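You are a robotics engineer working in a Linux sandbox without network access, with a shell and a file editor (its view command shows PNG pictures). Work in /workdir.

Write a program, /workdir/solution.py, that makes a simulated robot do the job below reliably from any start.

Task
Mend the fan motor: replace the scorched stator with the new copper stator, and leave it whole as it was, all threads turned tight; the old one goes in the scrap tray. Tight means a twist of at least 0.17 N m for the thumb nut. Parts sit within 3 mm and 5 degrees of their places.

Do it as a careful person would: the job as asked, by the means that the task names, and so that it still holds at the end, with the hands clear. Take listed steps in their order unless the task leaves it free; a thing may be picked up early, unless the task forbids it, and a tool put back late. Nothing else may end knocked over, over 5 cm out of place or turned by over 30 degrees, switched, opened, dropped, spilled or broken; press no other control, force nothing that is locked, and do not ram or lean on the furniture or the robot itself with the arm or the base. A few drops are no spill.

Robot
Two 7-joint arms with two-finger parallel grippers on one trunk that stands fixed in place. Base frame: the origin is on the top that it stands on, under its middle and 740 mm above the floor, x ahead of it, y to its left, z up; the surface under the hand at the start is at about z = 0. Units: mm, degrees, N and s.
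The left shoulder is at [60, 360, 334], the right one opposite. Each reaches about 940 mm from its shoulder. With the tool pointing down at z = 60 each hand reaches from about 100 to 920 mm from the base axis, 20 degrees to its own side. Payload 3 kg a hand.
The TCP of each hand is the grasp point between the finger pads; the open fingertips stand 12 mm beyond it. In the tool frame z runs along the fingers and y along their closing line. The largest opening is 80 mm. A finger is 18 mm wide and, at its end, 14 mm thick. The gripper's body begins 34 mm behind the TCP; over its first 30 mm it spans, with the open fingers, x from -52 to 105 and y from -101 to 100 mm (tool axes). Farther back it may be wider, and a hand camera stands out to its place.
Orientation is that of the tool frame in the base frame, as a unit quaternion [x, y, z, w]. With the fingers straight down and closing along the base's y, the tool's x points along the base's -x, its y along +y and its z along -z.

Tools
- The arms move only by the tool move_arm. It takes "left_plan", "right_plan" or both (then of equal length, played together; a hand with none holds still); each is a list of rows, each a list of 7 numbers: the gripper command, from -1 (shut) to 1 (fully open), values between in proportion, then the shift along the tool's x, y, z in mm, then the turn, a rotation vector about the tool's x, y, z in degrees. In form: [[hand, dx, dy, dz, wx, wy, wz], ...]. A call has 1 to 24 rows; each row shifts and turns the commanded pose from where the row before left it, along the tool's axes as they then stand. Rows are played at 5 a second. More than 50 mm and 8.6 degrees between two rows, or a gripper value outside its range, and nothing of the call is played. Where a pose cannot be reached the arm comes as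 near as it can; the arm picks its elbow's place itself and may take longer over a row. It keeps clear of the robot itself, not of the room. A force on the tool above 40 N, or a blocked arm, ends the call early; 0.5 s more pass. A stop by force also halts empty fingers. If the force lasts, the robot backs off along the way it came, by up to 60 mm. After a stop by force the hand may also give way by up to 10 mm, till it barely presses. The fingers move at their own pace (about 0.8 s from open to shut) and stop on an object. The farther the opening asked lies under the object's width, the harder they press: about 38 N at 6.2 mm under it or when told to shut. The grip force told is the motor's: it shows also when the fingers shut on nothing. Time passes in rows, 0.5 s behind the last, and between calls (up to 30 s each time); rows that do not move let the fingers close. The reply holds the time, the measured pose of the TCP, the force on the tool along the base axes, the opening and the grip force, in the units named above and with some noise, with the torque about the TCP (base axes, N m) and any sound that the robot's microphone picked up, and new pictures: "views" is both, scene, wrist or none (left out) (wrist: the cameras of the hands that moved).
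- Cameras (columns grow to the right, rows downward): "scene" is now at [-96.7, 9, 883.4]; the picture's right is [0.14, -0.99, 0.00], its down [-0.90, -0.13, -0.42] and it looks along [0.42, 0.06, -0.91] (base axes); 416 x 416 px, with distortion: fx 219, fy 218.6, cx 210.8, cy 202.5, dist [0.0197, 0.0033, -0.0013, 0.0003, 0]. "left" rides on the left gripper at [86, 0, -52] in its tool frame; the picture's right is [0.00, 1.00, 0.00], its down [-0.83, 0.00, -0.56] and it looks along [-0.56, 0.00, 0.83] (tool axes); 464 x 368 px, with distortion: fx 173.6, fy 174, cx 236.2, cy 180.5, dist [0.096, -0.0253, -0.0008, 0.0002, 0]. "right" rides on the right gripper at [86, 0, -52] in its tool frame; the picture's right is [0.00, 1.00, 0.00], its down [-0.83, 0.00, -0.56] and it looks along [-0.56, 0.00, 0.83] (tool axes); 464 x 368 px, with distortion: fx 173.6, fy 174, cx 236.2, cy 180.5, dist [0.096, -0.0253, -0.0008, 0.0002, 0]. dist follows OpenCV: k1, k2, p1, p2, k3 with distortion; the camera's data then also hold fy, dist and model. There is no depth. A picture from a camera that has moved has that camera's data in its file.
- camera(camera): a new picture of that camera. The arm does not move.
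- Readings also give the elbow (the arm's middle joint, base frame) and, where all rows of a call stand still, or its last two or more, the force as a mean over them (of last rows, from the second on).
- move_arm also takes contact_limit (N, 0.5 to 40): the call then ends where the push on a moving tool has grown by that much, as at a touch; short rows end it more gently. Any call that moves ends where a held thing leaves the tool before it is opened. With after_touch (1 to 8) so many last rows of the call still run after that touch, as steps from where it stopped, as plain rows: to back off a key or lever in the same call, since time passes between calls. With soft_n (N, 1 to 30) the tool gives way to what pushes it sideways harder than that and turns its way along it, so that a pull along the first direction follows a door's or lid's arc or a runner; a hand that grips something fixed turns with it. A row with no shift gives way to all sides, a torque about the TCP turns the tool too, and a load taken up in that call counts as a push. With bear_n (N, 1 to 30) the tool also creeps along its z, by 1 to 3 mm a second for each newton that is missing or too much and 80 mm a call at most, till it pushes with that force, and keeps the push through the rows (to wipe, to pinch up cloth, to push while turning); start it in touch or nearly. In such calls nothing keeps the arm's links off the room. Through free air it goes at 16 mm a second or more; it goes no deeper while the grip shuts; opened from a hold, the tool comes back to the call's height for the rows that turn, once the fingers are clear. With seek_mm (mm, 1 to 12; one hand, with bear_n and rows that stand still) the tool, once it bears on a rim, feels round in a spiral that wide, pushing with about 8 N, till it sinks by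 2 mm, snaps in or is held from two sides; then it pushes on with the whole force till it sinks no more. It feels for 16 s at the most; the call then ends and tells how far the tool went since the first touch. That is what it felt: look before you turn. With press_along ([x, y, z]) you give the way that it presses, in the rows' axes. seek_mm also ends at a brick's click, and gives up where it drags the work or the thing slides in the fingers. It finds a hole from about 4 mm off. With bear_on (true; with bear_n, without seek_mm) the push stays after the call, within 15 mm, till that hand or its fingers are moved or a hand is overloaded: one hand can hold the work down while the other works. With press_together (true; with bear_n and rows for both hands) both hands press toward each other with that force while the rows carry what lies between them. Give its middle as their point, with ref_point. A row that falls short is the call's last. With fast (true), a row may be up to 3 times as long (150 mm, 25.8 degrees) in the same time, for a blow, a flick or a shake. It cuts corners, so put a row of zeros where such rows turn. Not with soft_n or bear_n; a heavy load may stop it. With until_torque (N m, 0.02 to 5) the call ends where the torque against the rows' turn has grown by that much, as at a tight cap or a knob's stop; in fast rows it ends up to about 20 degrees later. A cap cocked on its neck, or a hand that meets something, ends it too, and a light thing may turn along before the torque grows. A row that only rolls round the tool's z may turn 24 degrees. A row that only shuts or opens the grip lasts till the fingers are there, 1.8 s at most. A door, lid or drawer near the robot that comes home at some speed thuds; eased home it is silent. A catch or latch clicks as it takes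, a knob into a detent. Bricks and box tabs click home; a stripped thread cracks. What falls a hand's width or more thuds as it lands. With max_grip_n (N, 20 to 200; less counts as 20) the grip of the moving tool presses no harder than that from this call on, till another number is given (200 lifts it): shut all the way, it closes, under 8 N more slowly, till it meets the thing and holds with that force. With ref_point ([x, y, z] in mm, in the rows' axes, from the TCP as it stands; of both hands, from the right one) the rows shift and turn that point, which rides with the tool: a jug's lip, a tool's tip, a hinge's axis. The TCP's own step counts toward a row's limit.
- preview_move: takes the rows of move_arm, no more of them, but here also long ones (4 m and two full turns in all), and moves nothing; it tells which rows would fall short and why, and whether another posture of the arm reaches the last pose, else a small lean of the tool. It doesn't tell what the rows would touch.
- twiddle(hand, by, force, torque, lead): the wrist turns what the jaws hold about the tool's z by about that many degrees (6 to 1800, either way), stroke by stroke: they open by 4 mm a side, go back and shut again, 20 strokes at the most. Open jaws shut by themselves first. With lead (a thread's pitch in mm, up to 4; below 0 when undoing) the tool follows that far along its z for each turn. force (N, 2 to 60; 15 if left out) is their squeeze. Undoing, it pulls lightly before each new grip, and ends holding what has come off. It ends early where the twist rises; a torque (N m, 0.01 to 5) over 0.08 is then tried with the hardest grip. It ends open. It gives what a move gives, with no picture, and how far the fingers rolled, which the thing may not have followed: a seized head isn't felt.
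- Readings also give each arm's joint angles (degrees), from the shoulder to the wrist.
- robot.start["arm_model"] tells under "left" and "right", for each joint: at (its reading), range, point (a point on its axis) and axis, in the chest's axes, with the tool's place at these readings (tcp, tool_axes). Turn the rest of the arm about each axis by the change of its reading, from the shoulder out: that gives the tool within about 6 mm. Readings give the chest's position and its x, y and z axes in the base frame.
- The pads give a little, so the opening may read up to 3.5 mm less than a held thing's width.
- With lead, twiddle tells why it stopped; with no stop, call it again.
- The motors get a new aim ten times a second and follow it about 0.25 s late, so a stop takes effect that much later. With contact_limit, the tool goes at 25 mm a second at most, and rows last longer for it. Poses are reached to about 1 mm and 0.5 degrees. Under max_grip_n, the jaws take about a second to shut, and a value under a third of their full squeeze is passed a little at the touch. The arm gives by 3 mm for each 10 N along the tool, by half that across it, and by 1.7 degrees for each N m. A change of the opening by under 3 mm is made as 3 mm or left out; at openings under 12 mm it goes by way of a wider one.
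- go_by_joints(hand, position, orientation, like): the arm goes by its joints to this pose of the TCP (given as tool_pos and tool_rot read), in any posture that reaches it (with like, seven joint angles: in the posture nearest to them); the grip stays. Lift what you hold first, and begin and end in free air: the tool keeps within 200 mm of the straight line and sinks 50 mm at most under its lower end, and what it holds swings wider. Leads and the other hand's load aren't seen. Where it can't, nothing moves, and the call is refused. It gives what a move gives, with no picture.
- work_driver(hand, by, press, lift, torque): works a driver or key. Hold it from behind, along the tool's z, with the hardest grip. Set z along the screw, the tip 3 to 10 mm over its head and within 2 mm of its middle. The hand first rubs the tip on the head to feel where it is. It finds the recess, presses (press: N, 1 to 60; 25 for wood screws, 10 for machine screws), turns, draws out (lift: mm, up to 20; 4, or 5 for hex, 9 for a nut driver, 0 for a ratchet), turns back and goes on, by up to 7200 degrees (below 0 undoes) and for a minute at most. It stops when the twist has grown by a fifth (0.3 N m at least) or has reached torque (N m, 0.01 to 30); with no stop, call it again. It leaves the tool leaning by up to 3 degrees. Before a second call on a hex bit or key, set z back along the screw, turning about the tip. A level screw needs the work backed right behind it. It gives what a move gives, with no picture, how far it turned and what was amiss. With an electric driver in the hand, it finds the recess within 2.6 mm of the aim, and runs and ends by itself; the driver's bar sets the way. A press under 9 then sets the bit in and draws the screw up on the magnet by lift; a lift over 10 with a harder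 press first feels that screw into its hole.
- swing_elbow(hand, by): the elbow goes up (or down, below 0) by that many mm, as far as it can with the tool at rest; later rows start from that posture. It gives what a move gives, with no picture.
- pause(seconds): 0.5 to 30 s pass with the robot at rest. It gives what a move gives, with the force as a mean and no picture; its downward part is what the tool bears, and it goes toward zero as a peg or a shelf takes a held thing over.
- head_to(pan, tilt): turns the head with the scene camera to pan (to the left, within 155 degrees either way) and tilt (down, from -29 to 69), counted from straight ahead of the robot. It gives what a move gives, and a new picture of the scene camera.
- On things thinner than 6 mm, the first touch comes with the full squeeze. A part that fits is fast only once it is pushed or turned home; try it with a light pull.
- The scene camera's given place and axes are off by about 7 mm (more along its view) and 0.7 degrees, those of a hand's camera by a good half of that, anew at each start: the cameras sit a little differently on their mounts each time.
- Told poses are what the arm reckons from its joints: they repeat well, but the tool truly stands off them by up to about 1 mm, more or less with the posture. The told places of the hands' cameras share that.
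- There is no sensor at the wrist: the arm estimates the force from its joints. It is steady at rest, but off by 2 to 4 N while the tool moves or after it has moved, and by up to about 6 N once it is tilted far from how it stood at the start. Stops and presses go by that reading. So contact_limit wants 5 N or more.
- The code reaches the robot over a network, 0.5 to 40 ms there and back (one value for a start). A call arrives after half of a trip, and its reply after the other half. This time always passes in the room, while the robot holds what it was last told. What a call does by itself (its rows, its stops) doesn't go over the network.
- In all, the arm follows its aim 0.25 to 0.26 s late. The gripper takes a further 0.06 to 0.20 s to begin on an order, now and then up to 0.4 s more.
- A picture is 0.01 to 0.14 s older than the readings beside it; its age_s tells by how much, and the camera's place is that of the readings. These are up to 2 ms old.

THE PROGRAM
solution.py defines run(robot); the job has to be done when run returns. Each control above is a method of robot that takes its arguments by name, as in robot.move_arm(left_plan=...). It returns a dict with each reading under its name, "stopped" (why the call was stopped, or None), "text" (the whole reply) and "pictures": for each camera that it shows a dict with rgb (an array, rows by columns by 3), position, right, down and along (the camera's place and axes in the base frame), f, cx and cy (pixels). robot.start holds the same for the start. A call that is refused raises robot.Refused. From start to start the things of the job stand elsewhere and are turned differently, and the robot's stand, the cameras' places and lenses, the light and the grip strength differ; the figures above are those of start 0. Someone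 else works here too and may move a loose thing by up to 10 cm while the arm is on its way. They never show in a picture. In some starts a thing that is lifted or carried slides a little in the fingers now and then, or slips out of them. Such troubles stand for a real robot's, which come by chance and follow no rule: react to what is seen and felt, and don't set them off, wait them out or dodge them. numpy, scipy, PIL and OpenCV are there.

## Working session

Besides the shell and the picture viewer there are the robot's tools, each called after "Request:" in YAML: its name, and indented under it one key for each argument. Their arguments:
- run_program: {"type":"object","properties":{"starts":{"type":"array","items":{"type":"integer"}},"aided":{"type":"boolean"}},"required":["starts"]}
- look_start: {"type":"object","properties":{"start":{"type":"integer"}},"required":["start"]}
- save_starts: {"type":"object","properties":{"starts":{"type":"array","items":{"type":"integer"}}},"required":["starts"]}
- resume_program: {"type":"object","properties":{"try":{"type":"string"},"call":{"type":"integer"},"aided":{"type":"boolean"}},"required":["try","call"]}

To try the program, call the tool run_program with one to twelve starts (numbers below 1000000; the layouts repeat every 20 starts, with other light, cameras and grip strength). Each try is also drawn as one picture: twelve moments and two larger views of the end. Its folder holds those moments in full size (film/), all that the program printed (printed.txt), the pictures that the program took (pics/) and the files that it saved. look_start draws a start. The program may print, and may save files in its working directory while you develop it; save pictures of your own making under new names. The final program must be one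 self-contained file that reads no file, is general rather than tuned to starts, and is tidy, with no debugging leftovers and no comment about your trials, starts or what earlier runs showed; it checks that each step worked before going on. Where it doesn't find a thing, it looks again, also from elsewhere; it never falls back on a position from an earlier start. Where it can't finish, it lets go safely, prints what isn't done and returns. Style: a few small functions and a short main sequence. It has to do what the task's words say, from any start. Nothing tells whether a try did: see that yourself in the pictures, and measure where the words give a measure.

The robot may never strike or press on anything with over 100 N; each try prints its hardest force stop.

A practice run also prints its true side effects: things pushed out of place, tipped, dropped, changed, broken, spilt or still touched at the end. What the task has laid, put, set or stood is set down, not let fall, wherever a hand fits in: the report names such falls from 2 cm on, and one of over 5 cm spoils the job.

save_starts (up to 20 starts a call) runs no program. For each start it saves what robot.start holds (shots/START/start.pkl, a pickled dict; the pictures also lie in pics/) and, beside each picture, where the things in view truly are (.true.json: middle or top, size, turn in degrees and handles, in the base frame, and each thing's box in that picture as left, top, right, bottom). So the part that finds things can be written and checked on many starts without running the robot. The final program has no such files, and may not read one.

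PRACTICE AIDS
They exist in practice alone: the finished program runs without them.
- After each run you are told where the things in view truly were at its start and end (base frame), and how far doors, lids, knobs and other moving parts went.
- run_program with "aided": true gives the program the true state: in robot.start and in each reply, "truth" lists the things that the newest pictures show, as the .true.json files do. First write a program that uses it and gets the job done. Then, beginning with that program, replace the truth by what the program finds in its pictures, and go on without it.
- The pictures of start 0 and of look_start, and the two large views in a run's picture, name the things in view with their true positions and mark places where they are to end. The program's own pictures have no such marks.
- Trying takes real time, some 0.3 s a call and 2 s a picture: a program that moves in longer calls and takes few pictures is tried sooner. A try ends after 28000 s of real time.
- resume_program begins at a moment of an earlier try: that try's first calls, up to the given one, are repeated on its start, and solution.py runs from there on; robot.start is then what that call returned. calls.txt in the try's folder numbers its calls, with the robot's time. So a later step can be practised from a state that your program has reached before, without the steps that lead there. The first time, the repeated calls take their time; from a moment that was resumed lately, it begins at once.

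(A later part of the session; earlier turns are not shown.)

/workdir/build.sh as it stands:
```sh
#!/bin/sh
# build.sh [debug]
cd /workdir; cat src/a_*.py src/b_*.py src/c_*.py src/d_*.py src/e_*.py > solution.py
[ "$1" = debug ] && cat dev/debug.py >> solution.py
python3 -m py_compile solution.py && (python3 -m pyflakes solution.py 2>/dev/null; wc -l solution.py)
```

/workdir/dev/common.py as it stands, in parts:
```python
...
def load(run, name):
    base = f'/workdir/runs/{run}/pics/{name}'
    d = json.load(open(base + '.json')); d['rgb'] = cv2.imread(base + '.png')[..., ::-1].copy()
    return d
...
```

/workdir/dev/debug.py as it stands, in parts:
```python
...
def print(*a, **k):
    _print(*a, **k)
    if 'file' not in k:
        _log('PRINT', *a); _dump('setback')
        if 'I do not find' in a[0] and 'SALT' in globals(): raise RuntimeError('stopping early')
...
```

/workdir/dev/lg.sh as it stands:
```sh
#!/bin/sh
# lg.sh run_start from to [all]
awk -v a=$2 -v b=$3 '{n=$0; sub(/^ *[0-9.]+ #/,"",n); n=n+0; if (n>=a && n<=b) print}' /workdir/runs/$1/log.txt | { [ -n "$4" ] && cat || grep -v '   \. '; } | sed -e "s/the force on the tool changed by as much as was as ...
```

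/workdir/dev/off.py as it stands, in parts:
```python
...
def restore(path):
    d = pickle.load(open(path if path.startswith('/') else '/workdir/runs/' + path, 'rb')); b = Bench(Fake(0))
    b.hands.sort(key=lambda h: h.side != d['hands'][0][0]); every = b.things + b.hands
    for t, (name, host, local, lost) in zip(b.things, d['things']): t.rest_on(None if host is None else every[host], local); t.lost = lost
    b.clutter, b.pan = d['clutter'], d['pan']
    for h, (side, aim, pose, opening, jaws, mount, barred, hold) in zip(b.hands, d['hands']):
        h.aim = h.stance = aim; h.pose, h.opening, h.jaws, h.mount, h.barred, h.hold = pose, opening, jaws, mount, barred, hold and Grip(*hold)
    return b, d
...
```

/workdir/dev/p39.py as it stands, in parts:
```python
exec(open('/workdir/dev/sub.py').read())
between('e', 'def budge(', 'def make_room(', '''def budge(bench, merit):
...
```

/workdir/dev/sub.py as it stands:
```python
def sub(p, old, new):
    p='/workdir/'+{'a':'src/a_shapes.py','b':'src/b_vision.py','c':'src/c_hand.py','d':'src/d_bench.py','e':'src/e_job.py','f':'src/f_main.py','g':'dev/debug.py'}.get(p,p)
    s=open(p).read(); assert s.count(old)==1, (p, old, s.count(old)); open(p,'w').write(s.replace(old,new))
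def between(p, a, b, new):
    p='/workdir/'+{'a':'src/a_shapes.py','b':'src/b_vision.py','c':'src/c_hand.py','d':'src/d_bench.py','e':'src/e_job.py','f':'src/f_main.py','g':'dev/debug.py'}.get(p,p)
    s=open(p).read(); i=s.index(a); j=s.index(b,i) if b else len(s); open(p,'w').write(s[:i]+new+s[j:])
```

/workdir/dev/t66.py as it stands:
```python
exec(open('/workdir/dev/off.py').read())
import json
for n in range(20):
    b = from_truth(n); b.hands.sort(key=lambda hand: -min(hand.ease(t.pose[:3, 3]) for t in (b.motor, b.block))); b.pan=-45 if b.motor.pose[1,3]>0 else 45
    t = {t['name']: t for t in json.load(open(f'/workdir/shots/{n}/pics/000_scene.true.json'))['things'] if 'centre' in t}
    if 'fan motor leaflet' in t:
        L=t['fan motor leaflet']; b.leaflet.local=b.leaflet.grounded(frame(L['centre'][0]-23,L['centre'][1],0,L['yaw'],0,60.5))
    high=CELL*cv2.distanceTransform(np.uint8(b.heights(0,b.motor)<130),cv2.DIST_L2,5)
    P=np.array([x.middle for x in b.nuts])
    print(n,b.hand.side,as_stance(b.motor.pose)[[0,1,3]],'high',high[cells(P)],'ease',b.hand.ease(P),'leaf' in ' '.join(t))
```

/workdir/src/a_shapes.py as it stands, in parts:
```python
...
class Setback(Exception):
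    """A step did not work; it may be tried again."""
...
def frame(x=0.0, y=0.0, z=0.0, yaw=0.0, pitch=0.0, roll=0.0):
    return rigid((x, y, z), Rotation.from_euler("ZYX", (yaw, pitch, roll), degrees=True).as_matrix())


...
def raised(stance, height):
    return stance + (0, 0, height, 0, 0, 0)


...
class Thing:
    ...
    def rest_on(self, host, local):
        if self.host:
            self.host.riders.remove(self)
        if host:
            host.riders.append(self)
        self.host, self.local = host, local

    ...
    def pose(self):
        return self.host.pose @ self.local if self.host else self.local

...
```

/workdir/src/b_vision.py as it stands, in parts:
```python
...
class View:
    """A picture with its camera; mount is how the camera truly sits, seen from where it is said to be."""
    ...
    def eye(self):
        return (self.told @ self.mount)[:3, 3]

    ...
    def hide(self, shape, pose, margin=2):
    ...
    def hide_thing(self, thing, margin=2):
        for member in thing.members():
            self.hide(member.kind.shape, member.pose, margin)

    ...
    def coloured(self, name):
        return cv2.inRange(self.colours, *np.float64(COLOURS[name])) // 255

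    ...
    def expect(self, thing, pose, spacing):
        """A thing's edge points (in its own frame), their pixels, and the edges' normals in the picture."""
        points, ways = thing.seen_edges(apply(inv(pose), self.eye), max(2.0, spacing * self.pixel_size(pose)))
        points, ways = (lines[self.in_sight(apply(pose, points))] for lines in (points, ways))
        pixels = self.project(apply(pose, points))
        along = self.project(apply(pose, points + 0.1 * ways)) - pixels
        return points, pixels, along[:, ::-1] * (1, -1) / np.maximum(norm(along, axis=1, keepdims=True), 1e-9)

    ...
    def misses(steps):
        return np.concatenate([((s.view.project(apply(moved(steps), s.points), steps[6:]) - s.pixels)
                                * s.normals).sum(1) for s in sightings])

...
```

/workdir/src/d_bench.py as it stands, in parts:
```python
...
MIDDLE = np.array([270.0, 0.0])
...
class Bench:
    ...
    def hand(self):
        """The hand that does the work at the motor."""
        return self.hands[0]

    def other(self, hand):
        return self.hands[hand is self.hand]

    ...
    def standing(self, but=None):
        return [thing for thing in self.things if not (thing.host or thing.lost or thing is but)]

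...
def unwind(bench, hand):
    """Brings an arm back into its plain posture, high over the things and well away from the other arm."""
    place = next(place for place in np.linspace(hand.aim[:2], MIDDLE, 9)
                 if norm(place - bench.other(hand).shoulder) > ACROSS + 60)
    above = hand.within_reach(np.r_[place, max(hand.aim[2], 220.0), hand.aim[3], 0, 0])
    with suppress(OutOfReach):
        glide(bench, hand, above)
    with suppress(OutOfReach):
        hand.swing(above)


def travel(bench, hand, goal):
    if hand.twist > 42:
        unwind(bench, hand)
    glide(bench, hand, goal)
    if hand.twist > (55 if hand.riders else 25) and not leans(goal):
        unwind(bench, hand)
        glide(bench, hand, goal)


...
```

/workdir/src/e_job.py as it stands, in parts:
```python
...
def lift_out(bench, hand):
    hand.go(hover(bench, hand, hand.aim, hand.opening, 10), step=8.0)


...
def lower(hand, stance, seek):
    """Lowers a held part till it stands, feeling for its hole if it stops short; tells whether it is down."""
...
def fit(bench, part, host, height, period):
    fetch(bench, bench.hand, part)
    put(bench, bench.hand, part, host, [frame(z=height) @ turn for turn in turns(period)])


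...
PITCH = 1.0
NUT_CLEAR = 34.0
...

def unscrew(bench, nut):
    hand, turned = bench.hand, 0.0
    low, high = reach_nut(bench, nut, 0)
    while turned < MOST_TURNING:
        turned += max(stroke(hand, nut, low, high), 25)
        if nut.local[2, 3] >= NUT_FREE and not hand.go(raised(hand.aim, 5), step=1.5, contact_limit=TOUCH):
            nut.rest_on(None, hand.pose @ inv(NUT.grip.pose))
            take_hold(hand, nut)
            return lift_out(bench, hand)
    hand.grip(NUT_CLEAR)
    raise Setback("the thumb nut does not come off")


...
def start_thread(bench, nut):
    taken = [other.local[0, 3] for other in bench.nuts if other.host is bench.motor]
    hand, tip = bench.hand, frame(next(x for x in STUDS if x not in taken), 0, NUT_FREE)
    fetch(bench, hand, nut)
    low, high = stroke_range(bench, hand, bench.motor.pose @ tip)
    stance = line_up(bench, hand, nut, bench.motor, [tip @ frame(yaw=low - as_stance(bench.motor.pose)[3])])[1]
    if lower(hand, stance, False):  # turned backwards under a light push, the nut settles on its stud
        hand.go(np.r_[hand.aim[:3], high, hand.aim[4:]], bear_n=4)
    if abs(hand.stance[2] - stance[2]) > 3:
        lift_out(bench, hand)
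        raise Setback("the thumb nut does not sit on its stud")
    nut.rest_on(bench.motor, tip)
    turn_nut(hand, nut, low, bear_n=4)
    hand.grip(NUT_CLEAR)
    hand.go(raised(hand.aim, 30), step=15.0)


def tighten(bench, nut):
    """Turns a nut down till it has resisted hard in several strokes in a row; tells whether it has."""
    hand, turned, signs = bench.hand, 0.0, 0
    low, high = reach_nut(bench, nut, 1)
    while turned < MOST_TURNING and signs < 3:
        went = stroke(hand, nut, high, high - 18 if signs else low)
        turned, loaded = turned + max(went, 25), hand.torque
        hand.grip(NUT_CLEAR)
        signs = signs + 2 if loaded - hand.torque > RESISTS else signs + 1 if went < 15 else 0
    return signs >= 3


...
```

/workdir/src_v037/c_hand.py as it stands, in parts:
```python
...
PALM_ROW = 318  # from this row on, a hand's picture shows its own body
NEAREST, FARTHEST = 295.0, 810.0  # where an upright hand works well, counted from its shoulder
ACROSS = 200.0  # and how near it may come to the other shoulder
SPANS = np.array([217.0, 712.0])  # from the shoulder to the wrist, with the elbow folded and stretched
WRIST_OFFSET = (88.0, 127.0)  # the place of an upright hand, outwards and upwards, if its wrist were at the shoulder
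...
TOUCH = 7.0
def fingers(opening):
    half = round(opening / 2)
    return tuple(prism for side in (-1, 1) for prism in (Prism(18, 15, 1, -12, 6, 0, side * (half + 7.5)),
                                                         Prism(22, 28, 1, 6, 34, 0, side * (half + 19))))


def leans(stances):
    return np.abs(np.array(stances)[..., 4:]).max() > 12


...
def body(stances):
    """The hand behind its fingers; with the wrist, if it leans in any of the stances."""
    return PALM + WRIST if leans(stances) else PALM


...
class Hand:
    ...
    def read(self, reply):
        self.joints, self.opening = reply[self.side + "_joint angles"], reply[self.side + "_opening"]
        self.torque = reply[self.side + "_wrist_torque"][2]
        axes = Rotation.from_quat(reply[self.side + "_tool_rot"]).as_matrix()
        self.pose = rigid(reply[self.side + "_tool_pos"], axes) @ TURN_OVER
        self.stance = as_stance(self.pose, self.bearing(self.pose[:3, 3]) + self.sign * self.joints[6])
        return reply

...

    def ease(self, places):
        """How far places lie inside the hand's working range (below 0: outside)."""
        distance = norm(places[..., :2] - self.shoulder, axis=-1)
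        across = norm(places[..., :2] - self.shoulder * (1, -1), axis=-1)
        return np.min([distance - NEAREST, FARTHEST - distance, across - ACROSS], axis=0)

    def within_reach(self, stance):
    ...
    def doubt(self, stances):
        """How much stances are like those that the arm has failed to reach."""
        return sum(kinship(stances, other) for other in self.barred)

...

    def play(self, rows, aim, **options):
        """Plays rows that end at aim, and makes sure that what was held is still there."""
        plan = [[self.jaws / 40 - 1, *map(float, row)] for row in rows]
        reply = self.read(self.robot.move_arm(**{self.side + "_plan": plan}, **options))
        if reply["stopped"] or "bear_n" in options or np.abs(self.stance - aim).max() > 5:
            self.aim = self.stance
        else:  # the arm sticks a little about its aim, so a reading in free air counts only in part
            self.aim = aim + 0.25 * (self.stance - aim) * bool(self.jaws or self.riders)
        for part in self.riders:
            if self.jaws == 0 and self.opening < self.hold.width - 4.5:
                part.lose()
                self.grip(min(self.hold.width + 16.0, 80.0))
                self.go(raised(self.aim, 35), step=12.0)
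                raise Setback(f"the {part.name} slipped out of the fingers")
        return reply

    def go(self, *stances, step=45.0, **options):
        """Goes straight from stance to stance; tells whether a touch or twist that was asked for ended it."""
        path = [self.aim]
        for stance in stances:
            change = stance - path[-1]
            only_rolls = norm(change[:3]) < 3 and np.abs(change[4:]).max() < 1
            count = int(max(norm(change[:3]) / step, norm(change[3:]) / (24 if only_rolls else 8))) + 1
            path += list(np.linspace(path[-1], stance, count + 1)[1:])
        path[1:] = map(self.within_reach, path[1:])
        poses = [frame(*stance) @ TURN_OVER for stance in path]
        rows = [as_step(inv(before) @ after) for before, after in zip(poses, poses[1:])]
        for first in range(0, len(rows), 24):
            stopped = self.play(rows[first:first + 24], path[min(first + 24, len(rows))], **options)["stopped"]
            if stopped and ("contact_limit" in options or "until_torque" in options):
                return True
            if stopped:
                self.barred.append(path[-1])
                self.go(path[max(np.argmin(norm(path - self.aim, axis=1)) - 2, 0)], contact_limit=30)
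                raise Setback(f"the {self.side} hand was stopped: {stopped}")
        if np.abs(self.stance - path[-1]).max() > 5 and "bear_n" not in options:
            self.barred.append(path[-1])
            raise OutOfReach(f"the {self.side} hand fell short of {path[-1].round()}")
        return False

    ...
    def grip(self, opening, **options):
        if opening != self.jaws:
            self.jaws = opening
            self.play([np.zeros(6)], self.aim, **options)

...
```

```bash
cd /workdir; cat > dev/p40.py <<'E'
exec(open('/workdir/dev/sub.py').read())
sub('c', '''ACROSS = 200.0  # and how near it may come to the other shoulder
''', '''ACROSS = 200.0  # how near it may come to the other shoulder
PAST = 95.0  # and how near its arm may pass the middle of the mast
''')
sub('c', '''    def ease(self, places):
        """How far places lie inside the hand's working range (below 0: outside)."""
        distance = norm(places[..., :2] - self.shoulder, axis=-1)
        across = norm(places[..., :2] - self.shoulder * (1, -1), axis=-1)
        return np.min([distance - NEAREST, FARTHEST - distance, across - ACROSS], axis=0)
''', '''    def elbow_room(self, places):
        """How much room the arm has to spare at places, beside the other arm and the mast."""
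        out = places[..., :2] - self.shoulder
        share = np.clip(-(out @ self.shoulder) / (1 + norm(out, axis=-1) ** 2), 0, 1)
        return np.minimum(norm(places[..., :2] - self.shoulder * (1, -1), axis=-1) - ACROSS,
                          norm(self.shoulder + share[..., None] * out, axis=-1) - PAST)

    def ease(self, places):
        """How far places lie inside the hand's working range (below 0: outside)."""
        distance = norm(places[..., :2] - self.shoulder, axis=-1)
        return np.min([distance - NEAREST, FARTHEST - distance, self.elbow_room(places)], axis=0)
''')
sub('c', '''    def play(self, rows''', '''    def misses(self, aim):
        """Whether the hand is not at an aim. While it grips something heavy or fixed, it may lag behind more."""
        return np.abs(self.stance - aim).max() > (5 if self.jaws or self.riders else 15)

    def play(self, rows''')
sub('c', '''"bear_n" in options or np.abs(self.stance - aim).max() > 5:''', '''"bear_n" in options or (np.any(rows) and self.misses(aim)):''')
sub('c', '''if np.abs(self.stance - path[-1]).max() > 5 and "bear_n"''', '''if self.misses(path[-1]) and "bear_n"''')
sub('d', '''high over the things and well away from the other arm."""
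    place = next(place for place in np.linspace(hand.aim[:2], MIDDLE, 9)
                 if norm(place - bench.other(hand).shoulder) > ACROSS + 60)''', '''high over the things and well away from the robot's body."""
    place = next(place for place in np.linspace(hand.aim[:2], MIDDLE, 9) if hand.elbow_room(place) > 55)''')
sub('d', '''and not leans(goal):
        unwind''', '''and not leans(goal) and hand.doubt(goal) < 0.5:
        unwind''')
between('e', '''    if lower(hand, stance, False):  # turned backwards''', 'def tighten', '''    if lower(hand, stance, False):
        hand.go(np.r_[hand.aim[:3], high, hand.aim[4:]], bear_n=4)  # turned backwards, the nut settles on its stud
        hand.go(np.r_[hand.aim[:3], low, hand.aim[4:]], bear_n=4)
        if holds_fast(hand):
            nut.rest_on(bench.motor, tip @ frame(z=PITCH * (low - high) / 360))
            hand.grip(NUT_CLEAR)
            return hand.go(raised(hand.aim, 30), step=15.0)
    lift_out(bench, hand)
    raise Setback("the thumb nut does not take on its thread")


''')
sub('e', '''def unscrew(bench, nut):''', '''def holds_fast(hand):
    """Tries a gripped nut with a light pull."""
    return hand.go(raised(hand.aim, 5), step=1.5, contact_limit=TOUCH)


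def unscrew(bench, nut):''')
sub('e', '''and not hand.go(raised(hand.aim, 5), step=1.5, contact_limit=TOUCH):''', '''and not holds_fast(hand):''')
E
python3 dev/p40.py; python3 dev/t66.py | cut -c1-90; python3 dev/t61.py | sed 's/np.float64//g' | cut -c1-200 | head -3; ./build.sh debug
```

```text
0 right [ 255.  141. -132.] high [191.9 202.1] ease [91.9 80.6] True
1 right [325. -93. -94.] high [212. 224.] ease [118.7  46.3] True
2 right [329.  26. -60.] high [192. 148.] ease [136.  157.2] True
3 right [ 328.   31. -117.] high [160. 200.] ease [154.9 131.5] True
4 right [ 350.   82. -113.] high [166.4 208. ] ease [148.6 157.4] True
5 right [150.  51. -80.] high [146.2 140. ] ease [27.2 56.9] True
6 right [321. 120. -59.] high [207.9 212. ] ease [108.3 151.7] True
7 right [ 188.  139. -115.] high [128.7 166.2] ease [31.3 46.2] True
8 right [180.  77. -97.] high [163.  158.4] ease [53.6 63.9] True
9 right [326. -10. -86.] high [208.8 200. ] ease [153.4 109.8] True
10 right [ 166.   67. -113.] high [172.6 129.6] ease [55.1 43.5] True
11 right [ 310.  105. -103.] high [184. 200.] ease [121.9 135.8] True
12 right [357.  27. -81.] high [240. 220.] ease [154.6 161.1] True
13 right [ 247.  115. -148.] high [213.6 202.2] ease [108.7  73.5] True
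14 right [154. 110. -64.] high [118.2 166.2] ease [15.1 56.6] True
15 right [ 200.   91. -140.] high [196.6 152.7] ease [85.3 49.2] True
16 right [372.  55. -39.] high [248.8 183.9] ease [145.1 191.4] True
17 right [ 317.   25. -149.] high [188.8 256.8] ease [165.3 125. ] True
18 right [229. 136. -65.] high [131.9 226.2] ease [33.9 99.3] True
19 right [ 47. 167. -19.] high [ 84.7 110.4] ease [-73.9 -12.4] True
(0, 0, 0) [262.2 121.3   0.  -19. ] grip yaw 41.0 room 36.0 [36.] 58.0 [(234.99999999999997), (235.0)] | [ 66.6 162.8   0.  -19. ] grip yaw 41.0 room 36.0 [36.] -71.0 [(100.0), (235.0)] | 0.7
(-1, 0, 0) [261.2 121.3   0.  -19. ] grip yaw 41.0 room 36.0 [36.] 58.0 [(235.0), (235.0)] | [ 65.6 162.8   0.  -19. ] grip yaw 41.0 room 36.0 [36.] -72.0 [(100.0), (235.0)] | 0.6
(1, 1, 0) [263.2 122.3   0.  -19. ] grip yaw 41.0 room 36.0 [36.] 57.0 [(235.0), (235.0)] | [ 67.6 163.8   0.  -19. ] grip yaw 41.0 room 36.0 [36.] -70.0 [(95.0), (235.0)] | 0.6
1791 solution.py
```

Request:
run_program:
  starts: [39,59,99,57,34,45,47,41,42,44]
  aided: true

```text
start 39: the program ran to its end; ended at 920 s after 577 calls; force stops 0; side effects: none; picture: runs/040_start39/film.png
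truly, at the start (base frame, mm): motor base middle [47.0, 167.0, 52.0], turned -19.0 degrees; copper stator middle [144.0, 1.0, 20.0], turned -136.0 degrees; bearing bracket middle [47.0, 167.0, 82.0], turned -19.0 degrees; thumb nut middle [2.0, 183.0, 101.0], turned -19.0 degrees; thumb nut middle [92.0, 152.0, 101.0], turned -19.0 degrees; scorched stator middle [47.0, 167.0, 47.0], turned -19.0 degrees; scrap top [240.0, -120.0, 4.0], turned -90.0 degrees; fan motor leaflet middle [502.0, 158.0, 133.0], turned -88.0 degrees; rotor block middle [310.0, 320.0, 10.0], turned -90.0 degrees
truly, at the end (base frame, mm): motor base middle [67.0, 163.0, 52.0], turned -12.0 degrees; copper stator middle [67.0, 163.0, 47.0], turned -102.0 degrees; rotor middle [67.0, 163.0, 71.0], turned -12.0 degrees; bearing bracket middle [68.0, 163.0, 82.0], turned -12.0 degrees; thumb nut middle [20.0, 172.0, 101.0], turned -36.0 degrees; thumb nut middle [114.0, 153.0, 101.0], turned -76.0 degrees; scorched stator middle [241.0, -120.0, 24.0], turned 0.0 degrees; scrap top [240.0, -120.0, 4.0], turned -90.0 degrees

start 59: the program ran to its end; ended at 918 s after 565 calls; force stops 0; side effects: none; picture: runs/040_start59/film.png
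truly, at the start (base frame, mm): motor base middle [47.0, 167.0, 52.0], turned -19.0 degrees; copper stator middle [144.0, 1.0, 20.0], turned -136.0 degrees; bearing bracket middle [47.0, 167.0, 82.0], turned -19.0 degrees; thumb nut middle [2.0, 183.0, 101.0], turned -19.0 degrees; thumb nut middle [92.0, 152.0, 101.0], turned -19.0 degrees; scorched stator middle [47.0, 167.0, 47.0], turned -19.0 degrees; scrap top [240.0, -120.0, 4.0], turned -90.0 degrees; fan motor leaflet middle [502.0, 158.0, 133.0], turned -88.0 degrees; rotor block middle [310.0, 320.0, 10.0], turned -90.0 degrees
truly, at the end (base frame, mm): motor base middle [54.0, 147.0, 52.0], turned -23.0 degrees; copper stator middle [55.0, 148.0, 47.0], turned 157.0 degrees; rotor middle [55.0, 148.0, 71.0], turned -23.0 degrees; bearing bracket middle [55.0, 148.0, 82.0], turned -23.0 degrees; thumb nut middle [10.0, 166.0, 101.0], turned -82.0 degrees; thumb nut middle [99.0, 129.0, 101.0], turned -118.0 degrees; scorched stator middle [241.0, -120.0, 24.0], turned 0.0 degrees; scrap top [240.0, -120.0, 4.0], turned -90.0 degrees

start 99: the program ran to its end; ended at 994 s after 584 calls; force stops 0; side effects: none; picture: runs/040_start99/film.png
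truly, at the start (base frame, mm): motor base middle [47.0, 167.0, 52.0], turned -19.0 degrees; copper stator middle [144.0, 1.0, 20.0], turned -136.0 degrees; bearing bracket middle [47.0, 167.0, 82.0], turned -19.0 degrees; thumb nut middle [2.0, 183.0, 101.0], turned -19.0 degrees; thumb nut middle [92.0, 152.0, 101.0], turned -19.0 degrees; scorched stator middle [47.0, 167.0, 47.0], turned -19.0 degrees; scrap top [240.0, -120.0, 4.0], turned -90.0 degrees; fan motor leaflet middle [502.0, 158.0, 133.0], turned -88.0 degrees; rotor block middle [310.0, 320.0, 10.0], turned -90.0 degrees
truly, at the end (base frame, mm): motor base middle [63.0, 159.0, 52.0], turned -13.0 degrees; copper stator middle [63.0, 159.0, 47.0], turned -103.0 degrees; rotor middle [63.0, 159.0, 71.0], turned -12.0 degrees; bearing bracket middle [63.0, 159.0, 82.0], turned -12.0 degrees; thumb nut middle [16.0, 169.0, 101.0], turned 106.0 degrees; thumb nut middle [109.0, 148.0, 101.0], turned -73.0 degrees; scorched stator middle [241.0, -119.0, 24.0], turned -15.0 degrees; scrap top [240.0, -120.0, 4.0], turned -90.0 degrees

start 57: the program ran to its end; ended at 907 s after 571 calls; force stops 0; side effects: none; picture: runs/040_start57/film.png
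truly, at the start (base frame, mm): motor base middle [317.0, 25.0, 52.0], turned -149.0 degrees; copper stator middle [161.0, -117.0, 20.0], turned -32.0 degrees; bearing bracket middle [317.0, 25.0, 82.0], turned -149.0 degrees; thumb nut middle [358.0, 50.0, 101.0], turned -149.0 degrees; thumb nut middle [276.0, 0.0, 101.0], turned -149.0 degrees; scorched stator middle [317.0, 25.0, 47.0], turned -149.0 degrees; scrap top [290.0, -170.0, 4.0], turned -90.0 degrees; fan motor leaflet middle [588.0, 162.0, 133.0], turned -97.0 degrees; rotor block middle [360.0, 270.0, 10.0], turned -90.0 degrees; primary coil middle [340.0, -405.0, 14.0], turned -90.0 degrees; scrap tray middle [290.0, -170.0, 11.0], turned -90.0 degrees; fibre spacer middle [342.0, -498.0, 20.0], turned -90.0 degrees; primary coil middle [250.0, -405.0, 14.0], turned -90.0 degrees; iron yoke middle [430.0, -540.0, 12.0], turned -90.0 degrees
truly, at the end (base frame, mm): motor base middle [320.0, 22.0, 52.0], turned -149.0 degrees; copper stator middle [321.0, 22.0, 47.0], turned -59.0 degrees; rotor middle [320.0, 22.0, 71.0], turned -164.0 degrees; bearing bracket middle [321.0, 22.0, 82.0], turned -149.0 degrees; thumb nut middle [361.0, 47.0, 101.0], turned -83.0 degrees; thumb nut middle [279.0, -3.0, 101.0], turned 64.0 degrees; scorched stator middle [291.0, -171.0, 24.0], turned -15.0 degrees; scrap top [290.0, -170.0, 4.0], turned -90.0 degrees

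start 34: the program ran to its end; ended at 880 s after 553 calls; force stops 0; side effects: none; picture: runs/040_start34/film.png
truly, at the start (base frame, mm): motor base middle [154.0, 110.0, 52.0], turned -64.0 degrees; copper stator middle [295.0, -182.0, 20.0], turned 55.0 degrees; bearing bracket middle [154.0, 110.0, 82.0], turned -64.0 degrees; thumb nut middle [134.0, 153.0, 101.0], turned -64.0 degrees; thumb nut middle [175.0, 67.0, 101.0], turned -64.0 degrees; scorched stator middle [154.0, 110.0, 47.0], turned -64.0 degrees; scrap top [149.0, -122.0, 4.0], turned -115.0 degrees; fan motor leaflet middle [554.0, 96.0, 133.0], turned -89.0 degrees; rotor block middle [360.0, 170.0, 10.0], turned -90.0 degrees
truly, at the end (base frame, mm): motor base middle [155.0, 109.0, 52.0], turned -65.0 degrees; copper stator middle [156.0, 109.0, 47.0], turned 25.0 degrees; rotor middle [155.0, 109.0, 71.0], turned -65.0 degrees; bearing bracket middle [156.0, 109.0, 82.0], turned -66.0 degrees; thumb nut middle [135.0, 153.0, 101.0], turned 124.0 degrees; thumb nut middle [175.0, 65.0, 101.0], turned -99.0 degrees; scorched stator middle [150.0, -122.0, 24.0], turned -160.0 degrees; scrap top [149.0, -122.0, 4.0], turned -115.0 degrees

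start 45: the program ran to its end; ended at 977 s after 569 calls; force stops 0; side effects: none; picture: runs/040_start45/film.png
truly, at the start (base frame, mm): motor base middle [150.0, 51.0, 52.0], turned -80.0 degrees; copper stator middle [298.0, -19.0, 20.0], turned 18.0 degrees; bearing bracket middle [150.0, 51.0, 82.0], turned -80.0 degrees; thumb nut middle [141.0, 98.0, 101.0], turned -80.0 degrees; thumb nut middle [158.0, 3.0, 101.0], turned -80.0 degrees; scorched stator middle [150.0, 51.0, 47.0], turned -80.0 degrees; scrap top [290.0, -170.0, 4.0], turned -90.0 degrees; fan motor leaflet middle [579.0, 51.0, 133.0], turned -91.0 degrees; rotor block middle [360.0, 270.0, 10.0], turned -90.0 degrees; scrap tray middle [290.0, -170.0, 11.0], turned -90.0 degrees
truly, at the end (base frame, mm): motor base middle [151.0, 51.0, 52.0], turned -79.0 degrees; copper stator middle [151.0, 51.0, 47.0], turned 11.0 degrees; rotor middle [151.0, 51.0, 71.0], turned -80.0 degrees; bearing bracket middle [151.0, 51.0, 82.0], turned 102.0 degrees; thumb nut middle [142.0, 98.0, 101.0], turned 4.0 degrees; thumb nut middle [161.0, 4.0, 101.0], turned -16.0 degrees; scorched stator middle [290.0, -169.0, 24.0], turned -60.0 degrees; scrap top [290.0, -170.0, 4.0], turned -90.0 degrees
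Trying again: the bracket slipped out of the fingers.

start 47: the program ran to its end; ended at 903 s after 556 calls; force stops 0; side effects: none; picture: runs/040_start47/film.png
truly, at the start (base frame, mm): motor base middle [188.0, 138.0, 52.0], turned -115.0 degrees; copper stator middle [295.0, -67.0, 20.0], turned -169.0 degrees; bearing bracket middle [188.0, 138.0, 82.0], turned -115.0 degrees; thumb nut middle [208.0, 182.0, 101.0], turned -115.0 degrees; thumb nut middle [168.0, 95.0, 101.0], turned -115.0 degrees; scorched stator middle [188.0, 138.0, 47.0], turned -115.0 degrees; scrap top [152.0, -163.0, 4.0], turned -132.0 degrees; fan motor leaflet middle [570.0, -41.0, 133.0], turned -99.0 degrees; rotor block middle [360.0, 170.0, 10.0], turned -90.0 degrees
truly, at the end (base frame, mm): motor base middle [188.0, 138.0, 52.0], turned -114.0 degrees; copper stator middle [188.0, 138.0, 47.0], turned 156.0 degrees; rotor middle [188.0, 138.0, 71.0], turned -115.0 degrees; bearing bracket middle [187.0, 138.0, 82.0], turned -114.0 degrees; thumb nut middle [208.0, 182.0, 101.0], turned -18.0 degrees; thumb nut middle [168.0, 95.0, 101.0], turned -7.0 degrees; scorched stator middle [153.0, -164.0, 24.0], turned -116.0 degrees; scrap top [152.0, -163.0, 4.0], turned -132.0 degrees

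start 41: the program ran to its end; ended at 884 s after 533 calls; force stops 0; side effects: none; picture: runs/040_start41/film.png
truly, at the start (base frame, mm): motor base middle [325.0, -93.0, 52.0], turned -94.0 degrees; copper stator middle [164.0, -1.0, 20.0], turned 153.0 degrees; rotor middle [325.0, -93.0, 71.0], turned -94.0 degrees; bearing bracket middle [325.0, -93.0, 82.0], turned -94.0 degrees; thumb nut middle [329.0, -45.0, 101.0], turned -94.0 degrees; thumb nut middle [322.0, -141.0, 101.0], turned -94.0 degrees; scorched stator middle [325.0, -93.0, 47.0], turned -94.0 degrees; scrap top [170.0, -135.0, 4.0], turned -50.0 degrees; fan motor leaflet middle [562.0, 2.0, 133.0], turned -88.0 degrees; primary coil middle [290.0, -405.0, 14.0], turned -90.0 degrees; iron yoke middle [380.0, -540.0, 12.0], turned -90.0 degrees; fibre spacer middle [292.0, -498.0, 20.0], turned -90.0 degrees; fibre spacer middle [292.0, -582.0, 20.0], turned -90.0 degrees; spacer board middle [250.0, -540.0, 9.0], turned -90.0 degrees; transformer leaflet middle [569.0, -750.0, 133.0], turned -90.0 degrees
truly, at the end (base frame, mm): motor base middle [325.0, -93.0, 52.0], turned -94.0 degrees; copper stator middle [325.0, -94.0, 47.0], turned 86.0 degrees; rotor middle [325.0, -93.0, 71.0], turned -94.0 degrees; bearing bracket middle [325.0, -94.0, 82.0], turned -93.0 degrees; thumb nut middle [329.0, -45.0, 101.0], turned 84.0 degrees; thumb nut middle [322.0, -141.0, 101.0], turned 172.0 degrees; scorched stator middle [171.0, -134.0, 24.0], turned -125.0 degrees; scrap top [170.0, -135.0, 4.0], turned -50.0 degrees

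start 42: the program ran to its end; ended at 947 s after 434 calls; force stops 0; side effects: none; picture: runs/040_start42/film.png
truly, at the start (base frame, mm): motor base middle [329.0, 26.0, 52.0], turned -60.0 degrees; copper stator middle [203.0, -127.0, 20.0], turned 124.0 degrees; bearing bracket middle [329.0, 26.0, 82.0], turned -60.0 degrees; thumb nut middle [305.0, 67.0, 101.0], turned -60.0 degrees; thumb nut middle [353.0, -16.0, 101.0], turned -60.0 degrees; scorched stator middle [329.0, 26.0, 47.0], turned -60.0 degrees; scrap top [240.0, -270.0, 4.0], turned -90.0 degrees; fan motor leaflet middle [526.0, -65.0, 133.0], turned -87.0 degrees; rotor block middle [310.0, 170.0, 10.0], turned -90.0 degrees; scrap tray middle [240.0, -270.0, 11.0], turned -90.0 degrees
truly, at the end (base frame, mm): motor base middle [329.0, 26.0, 52.0], turned -61.0 degrees; copper stator middle [340.0, -141.0, 20.0], turned 120.0 degrees; rotor middle [311.0, 170.0, 55.0], turned -60.0 degrees; bearing bracket middle [177.0, 119.0, 25.0], turned -60.0 degrees; thumb nut middle [184.0, -8.0, 7.0], turned -142.0 degrees; thumb nut middle [380.0, 244.0, 7.0], turned -24.0 degrees; scorched stator middle [240.0, -269.0, 24.0], turned -119.0 degrees; scrap top [240.0, -270.0, 4.0], turned -90.0 degrees
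Trying again: the thumb nut slipped out of the fingers.
Trying again: the new stator is not where it was.
Trying again: the new stator is not where it was.
Trying again: the new stator is not where it was.
Giving up: the new stator is not where it was. Not done: fit the new stator; fit the rotor; fit the collar; fit the bracket; screw a thumb nut on tight; screw a thumb nut on tight; put the motor back in its place.

start 44: the program ran to its end; ended at 870 s after 532 calls; force stops 0; side effects: none; picture: runs/040_start44/film.png
truly, at the start (base frame, mm): motor base middle [350.0, 82.0, 52.0], turned -113.0 degrees; copper stator middle [195.0, 81.0, 20.0], turned -16.0 degrees; bearing bracket middle [350.0, 82.0, 82.0], turned -113.0 degrees; thumb nut middle [369.0, 126.0, 101.0], turned -113.0 degrees; thumb nut middle [331.0, 38.0, 101.0], turned -113.0 degrees; scorched stator middle [350.0, 82.0, 47.0], turned -113.0 degrees; scrap top [187.0, -114.0, 4.0], turned 146.0 degrees; fan motor leaflet middle [556.0, 171.0, 133.0], turned -87.0 degrees; rotor block middle [360.0, 270.0, 10.0], turned -90.0 degrees
truly, at the end (base frame, mm): motor base middle [348.0, 80.0, 52.0], turned -115.0 degrees; copper stator middle [348.0, 80.0, 47.0], turned -25.0 degrees; rotor middle [348.0, 79.0, 71.0], turned -114.0 degrees; bearing bracket middle [348.0, 80.0, 82.0], turned -115.0 degrees; thumb nut middle [368.0, 123.0, 101.0], turned 49.0 degrees; thumb nut middle [328.0, 36.0, 101.0], turned 99.0 degrees; scorched stator middle [187.0, -113.0, 24.0], turned -109.0 degrees; scrap top [187.0, -114.0, 4.0], turned 146.0 degrees
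```

```bash
cd /workdir; grep -n 'PRINT' runs/040_start42/log.txt | sed 's/  */ /g' | cut -c1-100; W=170 dev/lg.sh 040_start42 0 440 | grep 'stator\|STEP\|PRINT' | tail -40
```

```text
197: 295.9 #175 PRINT Trying again: the thumb nut slipped out of the fingers.
399: 606.2 #336 PRINT Trying again: the new stator is not where it was.
438: 719.6 #368 PRINT Trying again: the new stator is not where it was.
477: 827.1 #400 PRINT Trying again: the new stator is not where it was.
515: 938.1 #431 PRINT Giving up: the new stator is not where it was. Not done: fit the new stator; f
 14.8 #7 pick_out new stator True [0.42 0.23] [ 205.5 -123.4 -0. -148.4 -0. -0. ] err [ 2.5 3.6 -0. ] yaw -2.4 tilt 0
 20.1 #8 survey right [('leaflet' [508.0 -65.0 -87.0]) ('scrap tray' [241.0 -265.0 -91.0]) ('motor' [331.0 28.0 -60.0]) ('rotor block' [312.0 171.0 -90.0]) ('new stator' 
 20.1 #8 STEP take_off ['thumb nut'] cpu 4
 186.6 #101 STEP take_off ['thumb nut'] cpu 11
 295.9 #175 PRINT Trying again: the thumb nut slipped out of the fingers.
 403.8 #219 STEP stow ['bracket'] cpu 57
 437.4 #240 STEP fit ['rotor' 'rotor block' 2.0 0] cpu 63
 468.2 #262 STEP scrap ['scorched stator'] cpu 64
 519.2 #281 spot new stator True [0.88] [ 203.2 -126.1 0.1 -146.4] err [0.2 0.9 0.1] yaw -0.4 tilt 0
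 539.3 #293 inhand scorched stator fit 0.38 seen [ 9.6 -0. -28.6 0. 0.5 -0. ] kept [ 9.9 0. -26.6 0. 0. 0. ] err [ 0.1 -0.2 1.2] yaw -0.3 tilt 0
 549.3 #299 inhand scorched stator fit 0.82 seen [ 9.7 -0.5 -28.5 -0.1 0.4 -0.1] kept [ 9.9 0. -26.6 0. 0. 0. ] err [-0.3 -0.3 0.8] yaw 0.1 tilt 0
 557.3 #305 STEP fit ['new stator' 'motor' 27.0 180] cpu 76
 564.1 #310 spot new stator True [0.69] [ 202.9 -127. -0.4 -146.3] err [-0.1 0. -0.4] yaw -0.3 tilt 0
 567.9 #313 spot new stator True [0.76] [ 202.7 -127.5 -0.2 -146.5] err [-0.3 -0.5 -0.2] yaw -0.5 tilt 0
 570.9 #316 inhand new stator fit 0.83 seen [ 9.7 -0.1 -26.6 0. 0.3 -0. ] kept [ 9.9 0. -26.6 0. 0. 0. ] err [-0.6 0.4 -0.2] yaw -0.5 tilt 0
 576.2 #321 inhand new stator fit 0.67 seen [ 9.8 -0. -26.9 0. 0.6 -0. ] kept [ 9.9 0. -26.6 0. 0. 0. ] err [-0.2 -0. -0.4] yaw 0.3 tilt 0
 583.8 #327 spot new stator True [0.66] [ 340.2 -140. -0.6 -59.7] err [ 0.2 1. -0.6] yaw 0.3 tilt 0
 603.8 #335 spot new stator False [0.31 0.27] [ 340.2 -140. -0.6 -59.7] err [ 0.2 1. -0.6] yaw 0.3 tilt 0
 606.2 #336 PRINT Trying again: the new stator is not where it was.
 644.7 #348 LOST new stator at [151.0 -71.0 -1.0]
 678.9 #362 locate new stator 4 70 None [340.6 -139.6 -0.9 120.3 0.0 0.0] fit 0.52 err [ 0.6 1.4 -0.9] yaw 0.3 tilt 0
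 678.9 #362 locate new stator 4 25 None [340.6 -139.6 -0.9 120.3 0.0 0.0] fit 0.52 err [ 0.6 1.4 -0.9] yaw 0.3 tilt 0
 678.9 #362 FOUND new stator None [151.0 -71.0 18.0] tilt 0 fit 0.52 err [ 0.6 1.4 -0.9] yaw 0.3 tilt 0
 717.4 #367 spot new stator False [0.32 0.32] [ 340.6 -139.6 -0.9 120.3] err [ 0.6 1.4 -0.9] yaw 0.3 tilt 0
 719.6 #368 PRINT Trying again: the new stator is not where it was.
 754.9 #380 LOST new stator at [151.0 -71.0 -1.0]
 787.3 #394 locate new stator 4 70 None [340.8 -139.8 -0.9 30.5 -0.0 0.0] fit 0.44 err [ 0.8 1.2 -0.9] yaw 0.5 tilt 0
 787.3 #394 locate new stator 4 25 None [340.8 -139.8 -0.9 120.6 -0.0 -0.0] fit 0.44 err [ 0.8 1.2 -0.9] yaw 0.6 tilt 0
 787.3 #394 FOUND new stator None [151.0 -71.0 18.0] tilt 0 fit 0.44 err [ 0.8 1.2 -0.9] yaw 0.6 tilt 0
 824.8 #399 spot new stator False [0.32 0.32] [ 340.8 -139.8 -0.9 120.6] err [ 0.8 1.2 -0.9] yaw 0.6 tilt 0
 827.1 #400 PRINT Trying again: the new stator is not where it was.
 865.9 #412 LOST new stator at [152.0 -71.0 -1.0]
 900.2 #426 locate new stator 4 70 None [340.6 -139.9 -1.3 30.4 -0.0 0.0] fit 0.43 err [ 0.6 1.1 -1.3] yaw 0.4 tilt 0
 900.2 #426 locate new stator 4 25 None [340.6 -139.9 -1.3 -59.6 0.0 0.0] fit 0.43 err [ 0.6 1.1 -1.3] yaw 0.4 tilt 0
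 900.2 #426 FOUND new stator None [152.0 -71.0 18.0] tilt 0 fit 0.43 err [ 0.6 1.1 -1.3] yaw 0.4 tilt 0
 935.8 #430 spot new stator False [0.3 0.28] [ 340.6 -139.9 -1.3 -59.6] err [ 0.6 1.1 -1.3] yaw 0.4 tilt 0
 938.1 #431 PRINT Giving up: the new stator is not where it was. Not done: fit the new stator; fit the rotor; fit the collar; fit the bracket; screw a thumb nut on tight;
```

```bash
cd /workdir; W=170 dev/lg.sh 040_start42 328 336 all | cut -c1-150; grep -n "335\|367" runs/040_start42/calls.txt | head -5 | cut -c1-200; ls runs/040_start42/pics | sed -n '1,400p' | grep png | tr '\n' ' ' | cut -c1-1500
```

```text
 585.2 #328 l move 4 [334.8 -131.4 149.3 -59.9 -0.1 0.1] o 67.7 F [-0.4 -1.3 -1.7] Tz 0.02 q [59 17 1 124 0 37 1] 
 590.3 #329 l move 23 [270.8 0.4 399.4 -104.4 -0.3 -0.1] o 67.7 F [-0.3 -0.8 0.2] Tz 0.02 q [55 -25 3 134 2 70 -46] 
 593.4 #330 l go_b 0 {'hand': 'left'} [467.2 469.9 744.6 -30.0 -0.2 0.1] o 67.7 F [-0.6 -0.8 -0.4] Tz 0.01 q [51 0 -65 52 0 127 -44] 
 596.4 #331 r go_b 0 {'hand': 'right'} [269.8 0.4 399.3 104.8 0.2 0.0] o 19.4 F [0.4 0.2 2.4] Tz -0.01 q [58 -25 1 134 0 71 -45] 
 597.7 #333 r move 1 [269.8 0.3 399.5 104.8 0.1 0.1] o 78.5 F [0.3 0.2 2.4] Tz -0.11 q [58 -25 1 134 0 71 -45] 
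 603.1 #334 r move 24 [331.1 -144.8 76.8 30.4 -0.1 0.2] o 78.5 F [-1.4 -0.6 2.3] Tz 0.11 q [38 3 0 165 0 11 7] 
 603.8 #335 r move 1 pic [331.2 -144.7 77.2 30.5 -0.2 0.2] o 78.5 F [-1.4 -0.6 2.3] Tz 0.07 q [38 3 0 165 0 11 7] 
 603.8 #335 spot new stator False [0.31 0.27] [ 340.2 -140. -0.6 -59.7] err [ 0.2 1. -0.6] yaw 0.3 tilt 0
 606.2 #336 r move 5 cl [331.6 -144.5 97.7 30.4 -0.2 0.2] o 78.5 F [-0.6 -0.1 0.5] Tz 0.1 q [38 -1 0 165 0 15 7] 
 606.2 #336 PRINT Trying again: the new stator is not where it was.
192:192 335.5 s move_arm
195:195 367.3 s move_arm
335:335 603.8 s move_arm
367:367 717.4 s move_arm
000_left.png 000_right.png 000_scene.png 009_scene.png 010_scene.png 015_right.png 018_right.png 020_right.png 023_right.png 025_right.png 029_right.png 033_right.png 039_right.png 043_right.png 112_right.png 116_right.png 123_right.png 133_right.png 136_right.png 200_right.png 215_right.png 219_right.png 221_right.png 223_right.png 226_right.png 232_right.png 235_right.png 243_right.png 248_right.png 254_right.png 260_right.png 263_right.png 266_right.png 271_right.png 277_right.png 282_right.png 285_right.png 288_right.png 293_right.png 294_right.png 300_right.png 309_left.png 311_left.png 313_left.png 316_left.png 318_left.png 321_left.png 323_left.png 328_left.png 331_left.png 334_left.png 339_left.png 340_left.png 346_left.png 352_left.png 355_left.png 358_left.png 363_left.png 369_left.png 378_right.png 386_right.png 392_left.png 401_right.png 403_right.png 405_right.png 407_right.png 413_right.png 420_right.png 427_left.png 435_right.png 437_right.png 439_right.png 442_right.png 447_right.png 455_right.png 461_left.png 470_right.png 472_right.png 474_right.png 476_right.png 481_right.png 
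```

```bash
cd /workdir; cat > dev/t68.py <<'E'
exec(open('/workdir/dev/off.py').read())
import json
from PIL import Image
def pic(path):
    j=json.load(open(path[:-4]+'.json')); j={k:(np.array(v) if isinstance(v,list) else v) for k,v in j.items()}; j['rgb']=np.array(Image.open(path).convert('RGB')); return j
if __name__=='__main__':
    b,d=restore('040_start42/setback_0336.pkl'); h=b.hand
    p=pic('/workdir/runs/040_start42/pics/386_right.png'); print({k:v for k,v in p.items() if k!='rgb'})
    v=View(p,h.mount); v.free[PALM_ROW:]=0; pose=frame(331.2,-144.7,77.2,30.5,-.2,.2); v.hide(fingers(78.5),pose,1)
    b.new.lost=False
    for o in b.standing(b.new):
        if norm(o.pose[:2,3]-v.eye[:2])<norm(b.new.pose[:2,3]-v.eye[:2]): print('hide',o.name,norm(o.pose[:2,3]-v.eye[:2]),norm(b.new.pose[:2,3]-v.eye[:2])); v.hide_thing(o)
    pts,px,nn=v.expect(b.new,b.new.pose,2.0); print(v.fit(b.new,b.new.pose))
    im=cv2.resize(np.uint8(p['rgb']*(0.5+0.5*v.free[...,None])),None,fx=3,fy=3,interpolation=cv2.INTER_CUBIC)
    im2=im.copy()
    for u in px: cv2.circle(im2,tuple(int(x) for x in u*3+1),1,(0,255,0),-1)
    Image.fromarray(np.hstack([im[200:1000,350:1050],im2[200:1000,350:1050]])).save('/workdir/dev/o.png')
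E
python3 dev/t68.py
```

```text
{'position': array([292.3,  20.1, 202.8]), 'right': array([-0.2,  1. , -0. ]), 'down': array([0.8, 0.2, 0.6]), 'along': array([ 0.5,  0.1, -0.8]), 'f': 173.6, 'cx': 236.2, 'cy': 180.5, 'fy': 174.0, 'dist': array([ 0.1, -0. , -0. ,  0. ,  0. ]), 'model': 'radial', 'age_s': 0.044}
hide motor 33.15369705892272 166.20726817792897
hide rotor block 151.24312419173762 166.20726817792897
hide bracket 155.46485278194535 166.20726817792897
hide thumb nut 114.36536371570998 166.20726817792897
0.5483630583585145
```

View /workdir/dev/o.png

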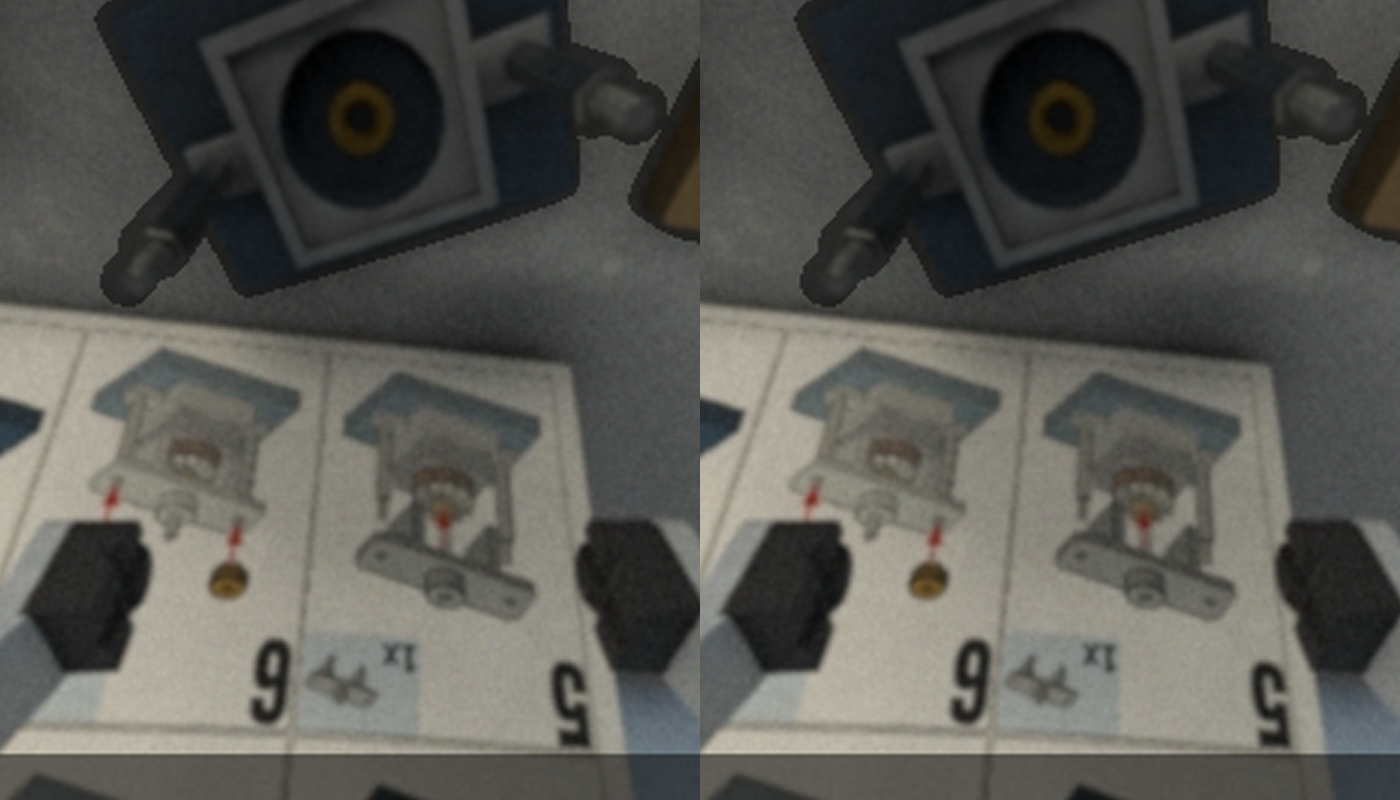

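```bash
cd /workdir; sed -i 's/386_right/378_right/' dev/t68.py; python3 dev/t68.py | cut -c1-150
```

```text
{'position': array([ 256.6, -187.8,  129.1]), 'right': array([-0.5,  0.9,  0. ]), 'down': array([0.7, 0.4, 0.6]), 'along': array([ 0.5,  0.3, -0.8]), 
hide scrap tray 85.6361604453049 92.559791326376
0.2590988910208979
```

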